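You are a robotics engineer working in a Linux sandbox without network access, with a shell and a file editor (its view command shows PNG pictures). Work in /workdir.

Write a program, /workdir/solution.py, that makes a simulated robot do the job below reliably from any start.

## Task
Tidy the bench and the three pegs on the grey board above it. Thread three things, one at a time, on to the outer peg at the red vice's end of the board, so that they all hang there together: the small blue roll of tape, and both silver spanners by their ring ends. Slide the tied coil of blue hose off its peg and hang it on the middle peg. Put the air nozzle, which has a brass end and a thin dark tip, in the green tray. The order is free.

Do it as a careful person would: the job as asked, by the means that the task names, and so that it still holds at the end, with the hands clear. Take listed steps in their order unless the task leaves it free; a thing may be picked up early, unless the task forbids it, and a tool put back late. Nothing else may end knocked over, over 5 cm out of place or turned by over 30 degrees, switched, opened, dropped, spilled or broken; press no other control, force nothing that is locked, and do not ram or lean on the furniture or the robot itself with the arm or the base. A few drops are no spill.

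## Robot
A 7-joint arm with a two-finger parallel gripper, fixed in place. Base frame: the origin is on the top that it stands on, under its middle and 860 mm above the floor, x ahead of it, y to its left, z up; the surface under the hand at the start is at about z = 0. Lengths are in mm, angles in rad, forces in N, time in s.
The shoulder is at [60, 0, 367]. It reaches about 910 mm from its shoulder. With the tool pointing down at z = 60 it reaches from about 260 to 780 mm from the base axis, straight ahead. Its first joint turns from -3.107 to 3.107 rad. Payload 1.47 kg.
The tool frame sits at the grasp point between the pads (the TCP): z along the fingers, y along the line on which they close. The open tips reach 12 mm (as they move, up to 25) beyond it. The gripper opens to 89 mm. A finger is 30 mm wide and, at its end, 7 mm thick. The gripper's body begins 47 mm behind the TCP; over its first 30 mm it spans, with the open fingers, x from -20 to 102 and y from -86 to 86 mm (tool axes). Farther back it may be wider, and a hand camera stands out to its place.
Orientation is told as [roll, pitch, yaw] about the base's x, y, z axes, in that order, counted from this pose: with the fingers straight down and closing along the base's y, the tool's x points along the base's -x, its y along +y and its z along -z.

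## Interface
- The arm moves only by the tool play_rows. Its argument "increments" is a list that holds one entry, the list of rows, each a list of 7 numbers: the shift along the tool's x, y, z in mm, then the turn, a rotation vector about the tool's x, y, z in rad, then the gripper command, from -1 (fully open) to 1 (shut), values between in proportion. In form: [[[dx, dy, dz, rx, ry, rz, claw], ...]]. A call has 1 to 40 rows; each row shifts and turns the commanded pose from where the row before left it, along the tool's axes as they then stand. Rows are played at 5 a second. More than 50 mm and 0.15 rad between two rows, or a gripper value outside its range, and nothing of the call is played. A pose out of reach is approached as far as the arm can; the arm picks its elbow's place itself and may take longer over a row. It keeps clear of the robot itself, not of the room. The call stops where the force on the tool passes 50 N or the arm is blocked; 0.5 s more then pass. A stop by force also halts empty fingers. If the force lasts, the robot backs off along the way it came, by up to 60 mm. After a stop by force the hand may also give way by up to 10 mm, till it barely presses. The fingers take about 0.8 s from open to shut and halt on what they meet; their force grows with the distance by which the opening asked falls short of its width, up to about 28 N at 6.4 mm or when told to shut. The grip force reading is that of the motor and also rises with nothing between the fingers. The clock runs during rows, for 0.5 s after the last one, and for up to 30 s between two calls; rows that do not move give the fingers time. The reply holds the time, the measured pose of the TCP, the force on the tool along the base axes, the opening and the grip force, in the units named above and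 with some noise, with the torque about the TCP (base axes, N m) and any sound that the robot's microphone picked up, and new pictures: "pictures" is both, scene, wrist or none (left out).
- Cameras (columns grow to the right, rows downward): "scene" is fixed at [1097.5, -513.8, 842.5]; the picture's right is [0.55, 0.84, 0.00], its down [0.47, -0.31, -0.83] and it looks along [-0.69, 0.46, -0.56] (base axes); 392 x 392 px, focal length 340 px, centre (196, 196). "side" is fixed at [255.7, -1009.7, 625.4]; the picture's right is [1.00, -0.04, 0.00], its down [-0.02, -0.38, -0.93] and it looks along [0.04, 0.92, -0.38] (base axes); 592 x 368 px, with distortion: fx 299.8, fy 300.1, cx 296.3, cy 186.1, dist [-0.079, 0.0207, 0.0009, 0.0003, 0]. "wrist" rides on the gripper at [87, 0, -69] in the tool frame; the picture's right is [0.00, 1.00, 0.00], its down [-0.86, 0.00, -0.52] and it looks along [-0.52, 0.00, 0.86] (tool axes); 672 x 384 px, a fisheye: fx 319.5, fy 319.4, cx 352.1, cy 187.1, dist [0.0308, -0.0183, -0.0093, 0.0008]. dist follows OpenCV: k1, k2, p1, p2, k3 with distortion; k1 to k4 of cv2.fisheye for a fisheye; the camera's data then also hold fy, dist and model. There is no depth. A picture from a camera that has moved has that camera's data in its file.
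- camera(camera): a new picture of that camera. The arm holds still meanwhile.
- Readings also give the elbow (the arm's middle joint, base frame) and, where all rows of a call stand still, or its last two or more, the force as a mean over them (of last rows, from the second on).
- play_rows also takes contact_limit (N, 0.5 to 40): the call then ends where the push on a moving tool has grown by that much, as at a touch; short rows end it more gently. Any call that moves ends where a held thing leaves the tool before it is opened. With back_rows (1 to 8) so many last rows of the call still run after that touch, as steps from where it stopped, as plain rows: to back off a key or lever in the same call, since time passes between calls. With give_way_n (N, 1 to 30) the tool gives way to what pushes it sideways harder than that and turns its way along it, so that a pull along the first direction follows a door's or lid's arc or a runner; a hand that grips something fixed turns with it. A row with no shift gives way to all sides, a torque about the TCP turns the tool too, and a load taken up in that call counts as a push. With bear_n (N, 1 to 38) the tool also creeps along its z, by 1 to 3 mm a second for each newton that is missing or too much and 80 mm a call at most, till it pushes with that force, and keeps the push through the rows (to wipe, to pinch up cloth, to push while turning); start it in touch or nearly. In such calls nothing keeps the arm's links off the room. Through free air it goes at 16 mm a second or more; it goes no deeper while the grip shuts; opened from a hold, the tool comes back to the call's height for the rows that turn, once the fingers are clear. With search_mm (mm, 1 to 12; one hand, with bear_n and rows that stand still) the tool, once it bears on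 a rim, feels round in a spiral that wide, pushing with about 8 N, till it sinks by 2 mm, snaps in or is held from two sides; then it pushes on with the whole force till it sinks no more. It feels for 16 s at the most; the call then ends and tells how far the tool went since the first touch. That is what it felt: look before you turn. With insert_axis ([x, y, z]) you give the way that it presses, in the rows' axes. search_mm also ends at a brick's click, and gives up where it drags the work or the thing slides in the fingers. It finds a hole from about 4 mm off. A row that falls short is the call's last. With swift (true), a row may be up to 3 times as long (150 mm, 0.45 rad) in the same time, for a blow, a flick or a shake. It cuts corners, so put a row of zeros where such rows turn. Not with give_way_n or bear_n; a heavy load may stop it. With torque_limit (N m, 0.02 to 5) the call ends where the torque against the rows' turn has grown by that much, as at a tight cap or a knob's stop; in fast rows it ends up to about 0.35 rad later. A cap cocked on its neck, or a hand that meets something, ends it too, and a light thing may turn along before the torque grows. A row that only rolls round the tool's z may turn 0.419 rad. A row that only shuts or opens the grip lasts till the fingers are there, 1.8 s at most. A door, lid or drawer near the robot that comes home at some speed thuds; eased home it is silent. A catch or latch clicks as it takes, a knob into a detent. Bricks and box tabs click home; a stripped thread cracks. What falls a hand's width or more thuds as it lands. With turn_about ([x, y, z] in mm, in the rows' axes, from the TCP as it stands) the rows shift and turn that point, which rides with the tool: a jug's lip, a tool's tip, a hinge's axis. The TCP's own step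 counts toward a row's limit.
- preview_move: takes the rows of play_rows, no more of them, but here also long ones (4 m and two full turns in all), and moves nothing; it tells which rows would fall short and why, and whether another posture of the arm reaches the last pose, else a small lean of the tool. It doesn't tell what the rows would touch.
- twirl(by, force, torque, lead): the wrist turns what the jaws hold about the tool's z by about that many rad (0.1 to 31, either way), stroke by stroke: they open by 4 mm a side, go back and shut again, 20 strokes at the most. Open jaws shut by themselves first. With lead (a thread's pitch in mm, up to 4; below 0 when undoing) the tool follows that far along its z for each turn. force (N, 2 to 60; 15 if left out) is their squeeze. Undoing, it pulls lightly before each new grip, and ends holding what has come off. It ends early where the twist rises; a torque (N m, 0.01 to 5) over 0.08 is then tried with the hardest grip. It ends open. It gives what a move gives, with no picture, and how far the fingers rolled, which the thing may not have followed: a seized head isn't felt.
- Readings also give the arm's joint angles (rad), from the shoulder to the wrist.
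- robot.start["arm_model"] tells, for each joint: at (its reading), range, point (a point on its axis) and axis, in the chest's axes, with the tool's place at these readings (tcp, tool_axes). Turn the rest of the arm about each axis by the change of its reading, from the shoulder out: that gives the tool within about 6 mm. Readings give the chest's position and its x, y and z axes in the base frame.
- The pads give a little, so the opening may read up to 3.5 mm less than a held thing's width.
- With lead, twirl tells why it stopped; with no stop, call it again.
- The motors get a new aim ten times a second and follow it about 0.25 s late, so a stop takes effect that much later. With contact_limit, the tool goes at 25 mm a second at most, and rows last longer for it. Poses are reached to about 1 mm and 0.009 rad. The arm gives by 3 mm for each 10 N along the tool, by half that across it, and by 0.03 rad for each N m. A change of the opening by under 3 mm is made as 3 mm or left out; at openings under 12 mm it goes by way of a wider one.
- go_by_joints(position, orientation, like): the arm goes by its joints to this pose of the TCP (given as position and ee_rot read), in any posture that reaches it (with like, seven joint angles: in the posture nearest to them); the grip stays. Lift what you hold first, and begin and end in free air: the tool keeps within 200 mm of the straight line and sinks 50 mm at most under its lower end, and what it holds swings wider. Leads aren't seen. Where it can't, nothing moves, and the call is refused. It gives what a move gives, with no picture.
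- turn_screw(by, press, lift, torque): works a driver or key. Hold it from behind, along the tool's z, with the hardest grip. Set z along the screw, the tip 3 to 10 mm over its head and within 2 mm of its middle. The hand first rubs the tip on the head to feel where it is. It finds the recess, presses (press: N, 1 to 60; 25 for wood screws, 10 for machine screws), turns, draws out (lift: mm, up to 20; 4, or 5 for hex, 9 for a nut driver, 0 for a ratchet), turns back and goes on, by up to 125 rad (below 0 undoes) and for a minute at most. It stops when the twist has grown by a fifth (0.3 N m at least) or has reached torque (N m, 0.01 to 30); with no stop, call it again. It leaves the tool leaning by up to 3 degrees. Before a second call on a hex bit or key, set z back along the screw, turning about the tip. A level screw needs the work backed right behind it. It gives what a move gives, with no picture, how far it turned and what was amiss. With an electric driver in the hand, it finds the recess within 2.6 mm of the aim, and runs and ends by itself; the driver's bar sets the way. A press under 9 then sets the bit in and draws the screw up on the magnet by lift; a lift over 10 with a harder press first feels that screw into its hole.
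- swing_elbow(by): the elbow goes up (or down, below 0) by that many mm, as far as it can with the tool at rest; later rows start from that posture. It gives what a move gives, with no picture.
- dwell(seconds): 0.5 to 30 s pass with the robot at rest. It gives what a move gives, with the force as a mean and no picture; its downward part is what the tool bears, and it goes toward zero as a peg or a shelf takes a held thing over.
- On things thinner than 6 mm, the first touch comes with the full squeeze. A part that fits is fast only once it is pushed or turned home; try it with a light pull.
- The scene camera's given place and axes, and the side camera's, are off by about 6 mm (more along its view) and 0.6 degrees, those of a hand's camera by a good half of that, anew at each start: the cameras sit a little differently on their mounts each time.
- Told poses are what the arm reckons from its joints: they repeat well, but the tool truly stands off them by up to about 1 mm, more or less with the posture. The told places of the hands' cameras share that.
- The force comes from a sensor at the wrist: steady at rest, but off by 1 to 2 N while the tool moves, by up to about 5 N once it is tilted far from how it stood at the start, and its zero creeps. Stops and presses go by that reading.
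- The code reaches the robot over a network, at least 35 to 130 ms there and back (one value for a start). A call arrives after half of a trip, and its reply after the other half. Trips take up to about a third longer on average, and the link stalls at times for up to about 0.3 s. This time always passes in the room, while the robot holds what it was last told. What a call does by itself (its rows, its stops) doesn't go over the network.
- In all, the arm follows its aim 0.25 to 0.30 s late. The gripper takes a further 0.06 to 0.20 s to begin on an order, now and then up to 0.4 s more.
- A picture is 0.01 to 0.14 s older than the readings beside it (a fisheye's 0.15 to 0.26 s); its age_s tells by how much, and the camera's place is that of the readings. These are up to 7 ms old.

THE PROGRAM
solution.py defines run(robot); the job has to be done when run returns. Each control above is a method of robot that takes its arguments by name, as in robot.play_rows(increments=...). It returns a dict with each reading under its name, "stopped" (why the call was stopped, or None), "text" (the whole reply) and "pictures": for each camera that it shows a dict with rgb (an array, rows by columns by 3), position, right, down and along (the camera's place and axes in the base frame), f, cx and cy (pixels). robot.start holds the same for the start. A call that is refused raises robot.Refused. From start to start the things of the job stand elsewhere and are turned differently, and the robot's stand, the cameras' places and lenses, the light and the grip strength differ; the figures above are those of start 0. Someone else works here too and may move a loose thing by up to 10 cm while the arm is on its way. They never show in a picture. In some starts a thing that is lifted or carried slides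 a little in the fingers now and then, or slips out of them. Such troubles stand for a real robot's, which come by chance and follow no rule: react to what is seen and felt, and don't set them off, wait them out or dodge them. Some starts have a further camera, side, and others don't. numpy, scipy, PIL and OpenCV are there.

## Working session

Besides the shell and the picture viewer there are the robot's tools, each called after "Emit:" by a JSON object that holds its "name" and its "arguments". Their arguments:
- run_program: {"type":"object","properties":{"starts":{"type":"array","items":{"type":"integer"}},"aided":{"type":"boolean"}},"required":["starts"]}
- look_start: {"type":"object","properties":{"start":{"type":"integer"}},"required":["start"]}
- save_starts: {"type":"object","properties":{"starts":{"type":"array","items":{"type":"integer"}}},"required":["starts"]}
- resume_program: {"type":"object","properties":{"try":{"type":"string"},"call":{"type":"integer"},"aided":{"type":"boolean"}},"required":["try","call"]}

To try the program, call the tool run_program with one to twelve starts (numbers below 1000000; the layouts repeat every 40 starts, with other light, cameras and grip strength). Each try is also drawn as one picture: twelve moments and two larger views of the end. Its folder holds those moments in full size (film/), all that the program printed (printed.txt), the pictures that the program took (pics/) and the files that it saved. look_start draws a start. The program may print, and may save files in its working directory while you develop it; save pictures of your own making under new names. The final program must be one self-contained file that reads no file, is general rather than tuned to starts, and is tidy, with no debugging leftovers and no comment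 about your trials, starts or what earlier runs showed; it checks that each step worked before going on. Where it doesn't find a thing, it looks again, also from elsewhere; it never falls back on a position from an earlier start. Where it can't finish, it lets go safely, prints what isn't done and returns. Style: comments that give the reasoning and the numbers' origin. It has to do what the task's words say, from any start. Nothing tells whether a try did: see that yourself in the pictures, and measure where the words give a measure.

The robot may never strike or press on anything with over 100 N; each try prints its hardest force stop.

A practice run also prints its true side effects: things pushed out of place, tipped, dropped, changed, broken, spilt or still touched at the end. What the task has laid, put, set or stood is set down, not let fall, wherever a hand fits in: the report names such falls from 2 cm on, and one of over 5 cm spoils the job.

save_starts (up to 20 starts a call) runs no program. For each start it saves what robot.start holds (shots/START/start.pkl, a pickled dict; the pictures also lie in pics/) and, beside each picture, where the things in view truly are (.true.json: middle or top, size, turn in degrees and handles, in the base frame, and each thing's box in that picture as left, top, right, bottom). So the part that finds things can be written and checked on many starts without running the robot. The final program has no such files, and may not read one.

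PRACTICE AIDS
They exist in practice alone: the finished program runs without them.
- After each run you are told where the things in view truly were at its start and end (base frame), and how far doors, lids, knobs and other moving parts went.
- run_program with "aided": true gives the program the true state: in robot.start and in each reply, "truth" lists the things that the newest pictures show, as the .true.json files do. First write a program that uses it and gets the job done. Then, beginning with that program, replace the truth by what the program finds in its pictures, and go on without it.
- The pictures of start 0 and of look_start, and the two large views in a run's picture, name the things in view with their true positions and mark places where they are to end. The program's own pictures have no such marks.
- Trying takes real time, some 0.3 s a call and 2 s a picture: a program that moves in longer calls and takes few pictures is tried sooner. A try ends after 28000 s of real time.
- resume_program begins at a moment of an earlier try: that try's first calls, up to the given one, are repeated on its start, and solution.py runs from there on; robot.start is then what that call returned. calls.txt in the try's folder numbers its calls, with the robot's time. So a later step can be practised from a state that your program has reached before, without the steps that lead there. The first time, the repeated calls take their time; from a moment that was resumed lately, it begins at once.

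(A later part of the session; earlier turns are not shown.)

```bash
cd /workdir; wc -l src/*; cat src/10_head.py src/20_model.py src/30_arm.py
```

```text
    93 src/10_head.py
   126 src/20_model.py
   198 src/30_arm.py
   123 src/40_view.py
   189 src/50_board.py
   358 src/60_bench.py
   191 src/70_grips.py
   694 src/80_job.py
  1972 total
"""Tidies the bench: moves the hose coil, hangs the spanners and the tape, puts the nozzle in the tray.

Everything is found with the hand's camera. Lengths are in mm, angles in rad unless a name or a
comment says degrees, forces in N. The sizes of things were measured in rectified pictures.
"""
import heapq
import itertools

import cv2
import numpy as np
from scipy import ndimage, optimize
from scipy.spatial.transform import Rotation

UP = np.array([0.0, 0.0, 1.0])
TOOL_AT_ZERO = np.diag([-1.0, 1.0, -1.0])  # the tool's axes where roll, pitch and yaw read zero
DEG = np.pi / 180


class Failed(Exception):
    """A step did not work; its text says what was seen or felt."""


class Missing(Failed):
    """A thing was looked for everywhere and not found."""


# ---------------------------------------------------------------------------------- geometry

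def unit(v):
    v = np.asarray(v, float)
    return v / np.linalg.norm(v, axis=-1, keepdims=True)


def heading(angle):
    return np.array([np.cos(angle), np.sin(angle), 0.0])


def bearing(v):
    return np.arctan2(v[1], v[0])


def turn(vector):
    return Rotation.from_rotvec(vector).as_matrix()


def turn_between(a, b):
    """The rotation vector, in the axes a, that brings a to b."""
    return Rotation.from_matrix(a.T @ b).as_rotvec()


def tool_axes(z, x):
    """The tool's axes (as columns) with the fingers along z and the camera on the side of x."""
    z = unit(z)
    x = unit(x - z * np.dot(x, z))
    return np.column_stack([x, np.cross(z, x), z])


def roll_pitch_yaw(axes):
    """The tool's orientation as the robot takes it; the roll is what remains, so a level tool is no trouble."""
    m = axes @ TOOL_AT_ZERO
    yaw, pitch = bearing(m[:, 0]), np.arctan2(-m[2, 0], np.hypot(m[0, 0], m[1, 0]))
    rest = turn([0, -pitch, 0]) @ turn([0, 0, -yaw]) @ m
    return [float(np.arctan2(rest[2, 1], rest[1, 1])), float(pitch), float(yaw)]


def compose(a, b):
    """The pose b, given in the frame a, in the frame that a is given in; a pose is (position, axes)."""
    return a[0] + a[1] @ b[0], a[1] @ b[1]


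def invert(pose):
    return -pose[1].T @ pose[0], pose[1].T


def moved(pose, shift):
    return pose[0] + shift, pose[1]


def between(a, b, step, angle):
    """Poses from a (left out) to b in a straight line, at most step and angle apart."""
    shift, spin = b[0] - a[0], turn_between(a[1], b[1])
    n = max(1, int(np.ceil(max(np.linalg.norm(shift) / step, np.linalg.norm(spin) / angle))))
    return [(a[0] + shift * k / n, a[1] @ turn(spin * k / n)) for k in range(1, n + 1)]


def through(poses, step, angle):
    return [pose for a, b in zip(poses, poses[1:]) for pose in between(a, b, step, angle)]


def circle(centre, radius, e1, e2, n=48):
    a = np.arange(n)[:, None] * 2 * np.pi / n
    return centre + radius * (np.cos(a) * e1 + np.sin(a) * e2)


# ------------------------------------------------------------------------- the robot's shape

OPEN = 88.8           # the widest opening, as it reads
TRANSIT_Z = 250.0     # the tallest thing on the bench, the gauge's column, ends about 25 mm lower
PLATE = np.array([[-140.0, -120.0, 62.0], [140.0, 220.0, 106.0]])  # the robot's own base plate
MAST = np.array([-110.0, 160.0])  # its own camera mast, with the space that the arm keeps from it


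def tip_reach(opening):
    """How far the fingertips stand beyond the TCP; felt on a flat top at these openings."""
    return float(np.interp(opening, [0, 13, 27, 45, 62, OPEN], [24.4, 25.3, 25.3, 23.6, 20.9, 12.3]))


def hand_spheres(opening):
    """The hand as spheres (x, y, z, radius in the tool frame): fingers, links, body, camera."""
    tip, half = tip_reach(opening), opening / 2
    knuckle_y = np.interp(opening, [0, 44, OPEN], [46, 60, 75])
    knuckle_z = np.interp(opening, [0, 44, OPEN], [-42, -52, -68])
    spheres = [(-42, 0, -92, 19), (-42, 0, -110, 19), (92, 0, -83, 20), (60, 0, -106, 12), (0, 0, -76, 27)]
    for s in (-1, 1):
        for x in (-11, 0, 11):
            spheres += [(x, s * (half + 3.5), tip - 4, 4), (x * 0.8, s * (half + 7), tip - 17, 7),
                        (x * 0.8, s * (half + 7), tip - 32, 7)]
        spheres += [(0, s * (half + 11), tip - 50, 14), (0, s * knuckle_y, knuckle_z, 12),
                    (0, s * (half + 11 + knuckle_y) / 2, (tip - 50 + knuckle_z) / 2, 12),
                    (0, s * 27, -76, 27), (0, s * 16, -118, 35), (15, s * 43, -58, 10), (-15, s * 43, -58, 10)]
    return np.array(spheres, float)


def clear_of_stand(centres, radii):
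    """How far spheres stay from the robot's plate, foot, column and mast."""
    x, y, z = np.moveaxis(centres, -1, 0)
    plate = np.linalg.norm(centres - np.clip(centres, PLATE[0], PLATE[1]), axis=-1)
    foot = np.hypot(np.maximum(np.hypot(x, y) - 100, 0), np.maximum(z - PLATE[0, 2], 0))
    column = np.hypot(np.hypot(x - 60, y), np.maximum(z - 367, 0)) - 48
    from_mast = np.hypot(x - MAST[0], y - MAST[1])
    mast = np.minimum(np.hypot(from_mast, np.maximum(z - 830, 0)) - 48, np.hypot(from_mast, z - 870) - 80)
    return np.minimum.reduce([plate, foot, column, mast]) - radii


class Kinematics:
    """The arm's model; every method takes many postures at once."""

    SHOULDER = slice(0, 4)    # spheres that turn on the column
    UPPER_ARM = slice(0, 10)
    FOREARM = slice(10, 15)
    WRIST = 15                # this sphere and all after it ride with the wrist or the hand
    HAND = 19

    def __init__(self, start):
        model = start["arm_model"]
        chest, origin = np.array(start["chest axes"]).T, np.array(start["chest position"])
        self.at = np.array(model["at"])
        self.axes = unit(np.array(model["axis"]) @ chest.T)
        self.points = np.array(model["point"]) @ chest.T + origin
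        self.tcp = chest @ model["tcp"] + origin
        self.tool = chest @ np.array(model["tool_axes"]).T
        self.shoulder = self.points[1]
        self.low, self.high = np.array(model["range"]).T + [[0.06], [-0.06]]
        self.low[3] = 0.56  # the elbow is straight at 0.40; nearer to that the arm follows rows badly
        self.cross = np.array([np.cross(np.eye(3), axis) for axis in self.axes])

    def forward(self, q):
        """The TCP, the tool's axes, and each joint's axis and a point on it."""
        q = np.atleast_2d(q)
        rotation, shift = np.tile(np.eye(3), (len(q), 1, 1)), np.zeros((len(q), 3))
        axes, points = [], []
        for j, k in enumerate(self.cross):
            axes.append(rotation @ self.axes[j])
            points.append(rotation @ self.points[j] + shift)
            a = (q[:, j] - self.at[j])[:, None, None]
            rotation = rotation @ (np.eye(3) + np.sin(a) * k + (1 - np.cos(a)) * (k @ k))
            shift = points[-1] - rotation @ self.points[j]
        return rotation @ self.tcp + shift, rotation @ self.tool, np.array(axes), np.array(points)

    def inverse(self, pose, q, rounds):
        """Least-norm steps toward the pose, as the arm itself takes them; also tells which arrive."""
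        for _ in range(rounds):
            tcp, tool, axes, points = self.forward(q)
            spin = Rotation.from_matrix(pose[1] @ tool.transpose(0, 2, 1)).as_rotvec()
            error = np.hstack([(pose[0] - tcp) / 300, spin])  # 300 mm weigh as much as 1 rad
            jacobian = np.concatenate([np.cross(axes, tcp - points) / 300, axes], 2).transpose(1, 0, 2)
            damped = jacobian.transpose(0, 2, 1) @ jacobian + 2e-4 * np.eye(6)
            step = (jacobian @ np.linalg.solve(damped, error[..., None]))[..., 0]
            step /= np.maximum(1, 2 * np.abs(step).max(1, keepdims=True))
            q = np.clip(q + step, self.low, self.high)
        return q, np.linalg.norm(error, axis=1) < 3e-3

    def spheres(self, q, hand):
        """Centres and radii of spheres that cover the moving links and the hand."""
        tcp, tool, a, p = self.forward(q)
        shoulder, elbow, wrist = p[1], p[3], p[4]
        knee = wrist - 280 * a[4]
        links = [(shoulder + along * a[2] + aside * a[1], r) for along, aside, r in
                 ((0, 80, 45), (60, 80, 45), (110, 55, 48), (150, 10, 46), (215, 0, 48))]
        links += [(elbow, 48), (elbow - 80 * a[3], 46), ((elbow + knee) / 2 - 80 * a[3], 46),
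                  (knee - 70 * a[3], 46), (knee, 46)]
        links += [(wrist - back * a[4] - aside * a[5], r) for back, aside, r in
                  ((220, 0, 43), (160, 0, 42), (100, 25, 40), (50, 50, 38), (0, 50, 40))]
        links += [(wrist, 42)] + [(tcp - back * tool[:, :, 2], 41) for back in (260, 210, 165)]
        centres = np.concatenate([np.stack([c for c, _ in links], 1),
                                  tcp[:, None] + hand[:, :3] @ tool.transpose(0, 2, 1)], 1)
        return centres, np.concatenate([[r for _, r in links], hand[:, 3]])

    @staticmethod
    def wrist_margin(q):
        """Below zero with the wrist bent far back at the roll where go_by_joints may swap postures and sweep wide."""
        return np.maximum(q[:, 5] + 1.15, np.abs(q[:, 6] - 1.0) - 0.35)

    def clearance(self, q, hand, room):
        """The least gap of each posture to the robot itself and to the room."""
        centres, radii = self.spheres(q, hand)

        def gap(a, b):
            apart = np.linalg.norm(centres[:, a, None] - centres[:, None, b], axis=-1)
            return (apart - radii[a, None] - radii[b]).min((1, 2))

        moving = slice(self.SHOULDER.stop, None)
        return np.minimum.reduce([
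            clear_of_stand(centres[:, moving], radii[moving]).min(1),
            room(centres[:, moving], radii[moving]).min(1),
            gap(slice(self.FOREARM.start + 1, None), self.SHOULDER),
            gap(slice(self.WRIST, None), self.UPPER_ARM),
            gap(slice(self.HAND, None), self.FOREARM) + 10])  # these two are built to pass closely


# ------------------------------------------------------------------------------------ moving

NO_LOAD = np.zeros((0, 4))


class Arm:
    """Moves the robot and remembers its last reading."""

    def __init__(self, robot):
        self.robot = robot
        self.reading = robot.start
        self.model = Kinematics(robot.start)
        self.random = np.random.default_rng(0)
        self.claw = -1.0
        self.load = NO_LOAD   # spheres round what the hand carries
        self.bumps = []       # where the tool was bound for when it met something in what seemed free air
        self.risk = None      # a function that gives the chance of losing a load that falls at these points

    @property
    def pose(self):
        angles = Rotation.from_euler("xyz", self.reading["ee_rot"])
        return np.array(self.reading["position"], float), angles.as_matrix() @ TOOL_AT_ZERO

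    @property
    def joints(self):
        return np.array(self.reading["joint angles"], float)

    @property
    def opening(self):
        return self.reading["width"]

    @property
    def force(self):
        return np.array(self.reading["force"], float)

    def hand(self):
        return np.vstack([hand_spheres(self.opening), self.load])

    def play(self, rows, **options):
        """Plays the rows; returns why they were stopped, or None."""
        for first in range(0, len(rows), 40):
            self.reading = self.robot.play_rows(increments=[rows[first:first + 40]], **options)
            if self.reading["stopped"]:
                return self.reading["stopped"]
        return None

    def follow(self, poses, step=30.0, angle=0.12, **options):
        """Goes through the poses in straight lines; a row lasts 0.2 s, so step sets the speed."""
        rows, (position, axes) = [], self.pose
        for to, to_axes in through([self.pose] + list(poses), step, angle):
            rows.append([*map(float, axes.T @ (to - position)), *map(float, turn_between(axes, to_axes)), self.claw])
            position, axes = to, to_axes
        return self.play(rows, **options)

    def go(self, poses, **options):
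        """As follow, through what should be free air."""
        stopped = self.follow(poses, **options)
        if stopped:
            raise Failed(stopped)
        if np.linalg.norm(self.pose[0] - poses[-1][0]) > 8:
            raise Failed("the arm fell short of its aim")

    def retrace(self, path, **options):
        """Goes back to the start of a path from wherever on it the tool stands."""
        def off(k):
            a, b = path[k][0], path[k + 1][0]
            share = np.clip((self.pose[0] - a) @ (b - a) / max((b - a) @ (b - a), 1e-6), 0, 1)
            return np.linalg.norm(a + share * (b - a) - self.pose[0])

        self.go(path[min(range(len(path) - 1), key=off)::-1], **options)

    def touch(self, shift, step, limit):
        """Creeps by that shift; True if it met something on the way."""
        return bool(self.follow([moved(self.pose, shift)], step=step, contact_limit=limit))

    def rest(self, **options):
        self.play([[0.0] * 6 + [self.claw]], **options)

    def set_opening(self, opening):
        self.claw = float(np.clip(1 - 2 * opening / OPEN, -1, 1))
        self.rest()
        return self.opening

    def shut(self):
        """Shuts by 5 mm at a time: at full speed, a finger that rode up on something would strike a blow."""
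        self.claw = 1.0
        self.play([[0.0] * 6 + [float(1 - 2 * opening / OPEN)] for opening in np.arange(self.opening - 5, 12, -5)]
                  + [[0.0] * 6 + [self.claw]])
        return self.opening

    def effort(self, a, b):
        """The lengths of straight lines in joint space; a load is kept over the open bench where that can be."""
        length = np.linalg.norm(b - a, axis=-1)
        if not len(self.load):
            return length
        risks = [self.risk(self.model.forward(a + share * (b - a))[0]) for share in np.arange(0.05, 1, 0.1)]
        return length * (1 + 12 * np.mean(risks, 0))

    def postures(self, poses, room, hand=None, seeds=120):
        """Ways to go through the poses in straight lines, best first.

        Each is (cost, posture at the first pose, posture at the last). They are solved at the last pose, the
        hardest one, and traced back from there.
        """
        model, hand = self.model, self.hand() if hand is None else hand
        q = self.random.uniform(model.low, model.high, (seeds, 7))
        q[:seeds // 4] = np.clip(self.joints + self.random.normal(0, 0.4, (seeds // 4, 7)), model.low, model.high)
        q[0] = self.joints
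        q, alive = model.inverse(poses[-1], q, 40)
        q = last = q[alive]
        gap, slack, jerk = np.full(len(q), np.inf), np.full(len(q), np.inf), np.zeros(len(q))
        for pose in [poses[-1]] + through(poses[::-1], 30, 0.12):
            if not len(q):
                return []
            before = q
            q, alive = model.inverse(pose, q, 4)
            gap = np.minimum(gap, model.clearance(q, hand, room))
            slack = np.minimum(slack, np.minimum(q - model.low, model.high - q).min(1))
            jerk = np.maximum(jerk, np.abs(q - before).max(1))  # large near a singular posture
            alive &= (gap > 0) & (slack > 1e-3)
            q, last, gap, slack, jerk = (x[alive] for x in (q, last, gap, slack, jerk))
        if not len(q):
            return []
        elbow_z = model.forward(q)[3][3][:, 2]
        cost = (0.25 * self.effort(self.joints, q) + np.maximum(0, 40 - gap) / 15
                + 6 * np.maximum(0, 0.25 - slack) + 6 * np.maximum(0, jerk - 0.2) - elbow_z / 200)
        return [(cost[i], q[i], last[i]) for i in np.argsort(cost) if model.wrist_margin(q[[i]]) > 0]

    def route(self, goal, room):
        """Postures that lead to the goal by straight lines in joint space, or None."""
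        model, hand, here = self.model, self.hand(), self.joints

        def gaps(q):
            return np.minimum(model.clearance(q, hand, room), 20 + 100 * model.wrist_margin(q))

        ends = gaps(np.array([here, goal]))

        def free(a, b):
            q = np.linspace(a, b, int(np.abs(b - a).max() / 0.05) + 2)
            # 20 mm of gap are asked for, less only while leaving or nearing a tight end.
            need = np.minimum(20, np.minimum(ends[0] - 3 + 40 * np.abs(q - here).max(1),
                                             ends[1] - 3 + 40 * np.abs(q - goal).max(1)))
            return (gaps(q) > need).all()

        vias = here + self.random.uniform(0, 1, (600, 1)) * (goal - here)
        vias += self.random.normal(0, 1, (600, 7)) * self.random.uniform(0.15, 0.9, (600, 1))
        vias = np.clip(vias, model.low, model.high)
        efforts = 0.5 + self.effort(here, vias) + self.effort(vias, goal)  # a bend has to be worth its while
        direct = free(here, goal)
        if direct:
            worthwhile = efforts < self.effort(here, goal)
            vias, efforts = vias[worthwhile], efforts[worthwhile]
        vias = vias[np.argsort(efforts)]
        vias = vias[gaps(vias) > 35] if len(vias) else vias
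        leaving, nearing = [], []
        for via in vias[:60]:
            leaves, nears = free(here, via), free(via, goal)
            if leaves and nears:
                return [via, goal]
            leaving += [via] * bool(leaves)
            nearing += [via] * bool(nears)
        if direct:
            return [goal]
        for a, b in itertools.product(leaving[:6], nearing[:6]):
            if free(a, b):
                return [a, b, goal]
        return None

    def swing(self, goal):
        """Goes along a straight line in joint space; False if the arm refuses or strays from it.

        Over a long step go_by_joints may choose another posture and sweep wide, so the steps are short.
        Each takes about a second, so shorter ones still carry a load gently.
        """
        step = 0.2 if len(self.load) else 0.35
        for q in np.linspace(self.joints, goal, int(np.abs(goal - self.joints).max() / step) + 2)[1:]:
            tcp, tool = (x[0] for x in self.model.forward(q)[:2])
            try:
                self.reading = self.robot.go_by_joints(position=tcp.tolist(), orientation=roll_pitch_yaw(tool),
                                                       like=q.tolist())
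            except self.robot.Refused:
                return False
            if self.reading["stopped"]:
                if self.opening > 3:  # nothing has slipped out, so something stood in the way
                    self.bumps.append(tcp)
                raise Failed(self.reading["stopped"])
            if np.abs(self.joints - q).max() > 0.4:
                return False
        return True

    def travel(self, postures, room):
        """Goes to the first of these postures that a free route leads to; False if there is none."""
        for _, goal, _ in postures[:24:3]:
            route = self.route(goal, room)
            if route and all(self.swing(q) for q in route):
                return True
        return False
```

```bash
cd /workdir; cat src/40_view.py src/50_board.py
```

```text
# ---------------------------------------------------------------------------------- pictures

CAMERA = np.array([87.0, 0.0, -69.0])  # the hand camera's place in the tool frame


def chroma(rgb):
    """Brightness, greenness and blueness as logarithms: shade shifts only the first."""
    r, g, b = np.moveaxis(np.log(rgb + 6.0), -1, 0)  # the 6 keeps the grain of dark parts small
    return g, g - (r + b) / 2, b - r


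def balanced(rgb, gains):
    """Takes out a colour cast, which scales sRGB values plus 14; a clipped channel is as bright as any other."""
    true = np.maximum((rgb + 14) * np.float32(gains) - 14, 0)
    return true + ramp(rgb, 215, 245) * (true.max(-1, keepdims=True) - true)


class View:
    """A picture of the hand's fisheye camera, with the tool's pose and opening at that time."""

    def __init__(self, picture, pose, opening, mount, gains):
        self.picture, self.pose, self.opening = picture, pose, opening
        self.rgb = picture["rgb"].astype(np.float32)
        self.focal = np.array([picture["f"], picture["fy"]])
        self.centre = np.array([picture["cx"], picture["cy"]])
        self.light, self.green, self.blue = chroma(cv2.GaussianBlur(balanced(self.rgb, gains), (0, 0), 0.7))
        self.remount(mount)

    def remount(self, mount):
        """Corrects the told place of the camera by a shift and a turn in the tool's axes."""
        u, _, v = np.linalg.svd(np.array([self.picture[k] for k in ("right", "down", "along")]))
        self.position = self.picture["position"] + self.pose[1] @ mount[:3]
        self.axes = u @ v @ turn(self.pose[1] @ mount[3:]).T

    def stretch(self, angle):
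        k, a = self.picture["dist"], angle * angle
        return 1 + a * (k[0] + a * (k[1] + a * (k[2] + a * k[3])))

    def project(self, points):
        q = (points - self.position) @ self.axes.T
        radius = np.hypot(q[..., 0], q[..., 1]) + 1e-9
        angle = np.minimum(np.arctan2(radius, q[..., 2]), 1.35)  # beyond the lens's circle anyway
        return self.centre + self.focal * q[..., :2] * (angle * self.stretch(angle) / radius)[..., None]

    def rays(self, pixels):
        xy = (np.asarray(pixels, float) - self.centre) / self.focal
        angle = radius = np.linalg.norm(xy, axis=-1, keepdims=True) + 1e-9
        for _ in range(6):
            angle = radius / self.stretch(np.minimum(angle, 1.35))
        return np.concatenate([np.sin(angle) * xy / radius, np.cos(angle)], -1) @ self.axes

    def on_plane(self, pixels, point, normal):
        rays = self.rays(pixels)
        return self.position + rays * (np.dot(point - self.position, normal) / (rays @ normal))[..., None]

    def sample(self, image, points):
        """The values of an image of this view's size where the points show; zero outside it."""
        pixels = self.project(points).astype(np.float32)
        values = cv2.remap(image, pixels.reshape(-1, *pixels.shape[-2:]), None, cv2.INTER_LINEAR)
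        return values.reshape(pixels.shape[:-1] + image.shape[2:])

    def of_tool(self, points):
        return self.pose[0] + points @ self.pose[1].T

    def scale(self, point):
        """Pixels to a mm at that point."""
        return self.focal[0] / np.linalg.norm(point - self.position)

    def shows(self):
        """1 where the picture shows the room, 0 on the hand and outside the lens's circle."""
        mask = np.zeros(self.light.shape, np.uint8)
        cv2.circle(mask, tuple(int(c) for c in self.centre), int(1.06 * self.focal[0]), 1, -1)
        for *centre, radius in hand_spheres(self.opening):
            if centre[0] < 30:  # the camera does not see itself; 4 mm are added for its unknown mount
                point = self.of_tool(np.array(centre))
                cv2.circle(mask, tuple(int(c) for c in self.project(point)), int((radius + 4) * self.scale(point)), 0, -1)
        return mask.astype(np.float32)


def white_balance(picture, pose, opening):
    """The gains that make the fingers' pads the neutral grey that they are."""
    view = View(picture, pose, opening, np.zeros(6), np.ones(3))
    pads = view.of_tool(np.array([[x, side * opening / 2, z] for x in range(-9, 10, 2)
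                                  for side in (-1, 1) for z in range(-24, 5, 2)]))
    colours = view.sample(cv2.GaussianBlur(view.rgb, (0, 0), 0.7), pads) + 14
    return np.median(colours[:, 1:2] / colours, 0)


class Eye:
    """Takes the hand camera's pictures and keeps what is known of its mount and colours."""

    def __init__(self, arm):
        self.arm, self.mount = arm, np.zeros(6)
        self.gains = white_balance(arm.reading["pictures"]["wrist"], arm.pose, arm.opening)

    def last(self):
        return View(self.arm.reading["pictures"]["wrist"], self.arm.pose, self.arm.opening, self.mount, self.gains)

    def look(self):
        self.arm.rest(pictures="wrist")  # a picture is up to 0.26 s old, so the arm first comes to rest
        return self.last()


def camera_pose(place, azimuth, pitch):
    """The tool's pose with its camera at that place, uppermost, and the fingers that far below level."""
    axes = turn(UP * azimuth) @ turn([0, pitch, 0]) @ tool_axes(heading(0), UP)
    return place - axes @ CAMERA, axes


def ramp(values, zero, one):
    return np.clip((values - zero) / (one - zero), 0, 1).astype(np.float32)


def peak(scores):
    """The highest score and its place (column, row), refined by a parabola in each direction."""
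    row, column = np.unravel_index(np.argmax(scores), scores.shape)
    place = []
    for line, i in ((scores[row], column), (scores[:, column], row)):
        a, b, c = line[i - 1:i + 2] if 0 < i < len(line) - 1 else (0, 1, 0)
        place.append(i + 0.5 * (a - c) / min(a - 2 * b + c, -1e-9))
    return float(scores[row, column]), np.array(place)


# ----------------------------------------------------------------- finding the coil and pegs

COIL_RADIUS = 61.0        # to the middle of its bundle of turns
COIL_SAG = 54.0           # from a peg's axis down to the centre of the coil on it
ROD_RADIUS = 3.0          # a peg is a round rod,
ROD_LENGTH = 70.0         # level for this long from the board to its bend,
TIP_LENGTH = 15.0         # with a tip
TIP_SLOPE = 37 * DEG      # that is turned up


def hose_pixels(view):
    """The hose is the bluest thing about: 0.95 to 1.4, against 0.15 for the board."""
    return (view.blue > 0.6) & (view.shows() > 0)


def miss_circle(view, rays, centre, normal, radius):
    """By how far each ray passes the circle, and at which of its 120 points."""
    across = unit(np.cross(normal, UP))
    points = circle(centre, radius, across, np.cross(normal, across), 120) - view.position
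    squared = (points ** 2).sum(1) - (rays @ points.T) ** 2
    return np.sqrt(np.maximum(squared.min(1), 1e-6)), squared.argmin(1)


def fit_coil(sightings, centre, yaw):
    """Fits an upright ring to rays of hose; gives its centre, its normal's bearing and how much of it shows."""
    def misses(x):
        return [miss_circle(view, rays, x[:3], heading(x[3]), COIL_RADIUS) for view, rays in sightings]

    fit = optimize.least_squares(lambda x: np.concatenate([m for m, _ in misses(x)]), [*centre, yaw],
                                 loss="cauchy", f_scale=8.0, x_scale=[1, 1, 1, 0.02], diff_step=1e-4, max_nfev=40)
    miss, where = (np.concatenate(part) for part in zip(*misses(fit.x)))
    shown = len(set(where[miss < 8] // 4)) / 30
    return fit.x[:3], fit.x[3], shown * np.mean(miss < 8)


def hose_rays(view, mask):
    pixels = np.argwhere(mask)[:, ::-1]
    return view.rays(pixels[::max(1, len(pixels) // 400)])


def find_coil(view):
    """The coil's centre and the level direction into the board behind it, or None."""
    hose = hose_pixels(view)
    closed = cv2.dilate(hose.astype(np.uint8), np.ones((13, 13), np.uint8))  # bridges the ties
    contours, tree = cv2.findContours(closed, cv2.RETR_CCOMP, cv2.CHAIN_APPROX_NONE)
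    best = (0.8, None)
    for contour, (_, _, _, parent) in zip(contours, tree[0] if contours else []):
        if parent < 0 or cv2.contourArea(contour) < 500:
            continue
        rim = cv2.drawContours(np.zeros_like(closed), [contour], 0, 1, 44)
        rays = hose_rays(view, hose & (rim > 0))
        middle = unit(view.rays(contour[:, 0]).mean(0))
        centre = view.position + middle * COIL_RADIUS / np.percentile(np.linalg.norm(rays - middle, axis=1), 90)
        for guess in (-0.7, 0.0, 0.7):
            at, yaw, quality = fit_coil([(view, rays)], centre, bearing(middle) + guess)
            into = heading(yaw) * np.sign(heading(yaw) @ middle)
            # Through the coil shows the bluish grey board, and it hangs well above the bench.
            behind = view.sample(view.blue, circle(at, 30, np.cross(into, UP), UP))
            if quality > best[0] and at[2] > 200 and abs(np.median(behind) - 0.13) < 0.15:
                best = (quality, (at, into))
    return best[1]


def refit_coil(views, centre, into, within=16):
    """The coil again, from the hose that shows near where it is thought to be."""
    sightings = []
    for view in views:
        rays = hose_rays(view, hose_pixels(view))
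        rays = rays[miss_circle(view, rays, centre, into, COIL_RADIUS)[0] < within] if len(rays) else rays
        if len(rays) > 40:
            sightings.append((view, rays))
    if not sightings:
        return centre, into, 0.0
    centre, yaw, quality = fit_coil(sightings, centre, bearing(into))
    return centre, heading(yaw), quality


def off_the_board(view):
    """0 on the plain board, 1 on what differs from it in brightness or, like bare steel, in hue."""
    light, _, blue = chroma(cv2.medianBlur(view.picture["rgb"], 61).astype(np.float32))
    warmer = cv2.GaussianBlur(blue - chroma(view.rgb)[2], (0, 0), 1.2)
    return np.maximum(ramp(np.abs(view.light - light), 0.04, 0.24), ramp(warmer, 0.04, 0.13))


def tip_direction(into):
    return -into * np.cos(TIP_SLOPE) + UP * np.sin(TIP_SLOPE)


def match_peg(view, odd, bend, into, within, rod=30.0):
    """Where the bend of a peg shows, by the outline of its tip and that much rod; and a score of up to 1."""
    across = np.cross(into, UP)
    at = view.project(bend)
    half = int(1.3 * (rod + 8) * view.scale(bend)) + 6

    def outline(radius, longer):
        image = np.zeros((8 * half + 4, 8 * half + 4), np.uint8)  # drawn four times as fine
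        for axis, length in ((into, rod), (tip_direction(into), TIP_LENGTH + longer)):
            rims = [circle(end, radius, across, np.cross(axis, across), 20) for end in (bend, bend + axis * length)]
            corners = (view.project(np.vstack(rims)) - at + half + 0.5) * 4 - 0.5
            cv2.fillConvexPoly(image, cv2.convexHull(np.round(corners * 16).astype(np.int32)), 255, shift=4)
        return cv2.resize(image, None, fx=0.25, fy=0.25, interpolation=cv2.INTER_AREA).astype(np.float32)

    inside = outline(ROD_RADIUS, 0)
    beside = outline(2 * ROD_RADIUS, ROD_RADIUS) - inside
    reach = int(within * view.scale(bend)) + 2
    if not (0 <= at[0] < odd.shape[1] and 0 <= at[1] < odd.shape[0]):
        return 0.0, at
    window = cv2.getRectSubPix(odd, (2 * (half + reach) + 1,) * 2, tuple(map(float, at)))
    score, place = peak(cv2.matchTemplate(window, inside / inside.sum() - beside / beside.sum(), cv2.TM_CCORR))
    return score, at + place - reach


def pegs_beside(views, coil, into):
    """Rough bends of the free pegs on either side of the coil, nearest first.

    The rods are level, so in a level plane at their height they show as bars at the same place
    from every viewpoint.
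    """
    across = np.cross(into, UP)
    steps, depths, heights = np.arange(-440.0, 441, 2), np.arange(-80.0, 111, 2), np.arange(40.0, 71, 2)
    grid = coil + heights[:, None, None, None] * UP + depths[:, None, None] * into + steps[:, None] * across
    seen = np.minimum.reduce([view.sample(off_the_board(view) * view.shows(), grid) for view in views])
    bars = ndimage.uniform_filter(seen, (1, 31, 3))
    bars -= np.maximum(np.roll(bars, 7, 2), np.roll(bars, -7, 2))
    bars[:, :, np.abs(steps) < COIL_RADIUS + 25] = 0
    along = bars.max((0, 1))
    found = []
    for k in np.flatnonzero((along > 0.45) & (along == ndimage.maximum_filter1d(along, 41))):
        i, j = np.unravel_index(np.argmax(bars[:, :, k]), bars.shape[:2])
        found.append(grid[i, j, k] - into * 42)  # the bar's middle is this far from the bend
    return sorted(found, key=lambda bend: np.linalg.norm(bend - coil))


def fit_pegs(views, bends, into, mount):
    """Fits two pegs' bends to the views, and with them the camera's mount unless that is given.

    Gives the bends, the way into the board, the mount and, for each peg, its misses in mm in the views that showed it.
    """
    odd = [off_the_board(view) for view in views]
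    # The mount is said to be off by some 3.5 mm and 0.35 degrees.
    spread = np.repeat([3.5, 0.35 * DEG], 3) * (1 if mount is None else 1e-3)
    bends, given = np.array(bends), np.zeros(6) if mount is None else mount
    mount = given
    for within, rod in ((16, 55.0), (5, 30.0), (3, 30.0)):
        sightings = []
        for (view, image), k in itertools.product(zip(views, odd), range(len(bends))):
            view.remount(mount)
            score, pixel = match_peg(view, image, bends[k], into, within, rod)
            if score > 0.45:
                sightings.append((view, k, pixel))

        def misses(x):
            for view in views:
                view.remount(given + x[:6] * spread)
            at = x[6:].reshape(-1, 3)
            return np.array([(view.project(at[k]) - pixel) / view.scale(at[k]) for view, k, pixel in sightings])

        def cost(x):  # a sighting is good to 0.4 mm; the last part only holds a peg that nothing showed
            return np.concatenate([misses(x).ravel() / 0.4, x[:6], (x[6:] - bends.ravel()) / 50])

        x = optimize.least_squares(cost, np.concatenate([(mount - given) / spread, bends.ravel()]), loss="soft_l1", f_scale=2).x
        off = [np.linalg.norm(miss) for miss in misses(x)]
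        bends, mount = x[6:].reshape(-1, 3), given + x[:6] * spread
        into = unit(np.cross(UP, bends[-1] - bends[0]))  * np.sign(np.cross(UP, bends[-1] - bends[0]) @ into)
    return bends, into, mount, [[o for o, s in zip(off, sightings) if s[1] == k] for k in range(len(bends))]



class Board:
    """The bends of the three pegs, the coil's own first, and the level direction into the board."""

    def __init__(self, bends, into):
        self.bends, self.into = np.array(bends), into
        self.across = np.cross(into, UP) * np.sign(np.cross(into, UP) @ (bends[-1] - bends[0]))

    def gaps(self, centres, near):
        """Distances to the board and its pegs; unless near, also to all that may hang on them."""
        axes = np.column_stack([self.across, self.into, UP])
        points, pegs = (centres - self.bends[0]) @ axes, (self.bends - self.bends[0]) @ axes
        # An air line comes down about 200 mm beyond the coil's peg and 30 mm before the bends.
        gaps = [np.hypot(np.maximum(points[..., 0] + 170, 0), np.maximum(-60 - points[..., 1], 0))]
        if near:
            boxes = [(peg + [-3, -15, -3], peg + [3, ROD_LENGTH, 12]) for peg in pegs]
        else:
            boxes = [([-75, -15, -175], pegs[-1] + [75, ROD_LENGTH, 20])]
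        # The board ends about 210 mm below its pegs.
        boxes.append(([-2000, ROD_LENGTH - (0 if near else 15), -260], [2000, 2000, 2000]))
        return np.minimum.reduce(gaps + [np.linalg.norm(points - np.clip(points, *box), axis=-1) for box in boxes])
```

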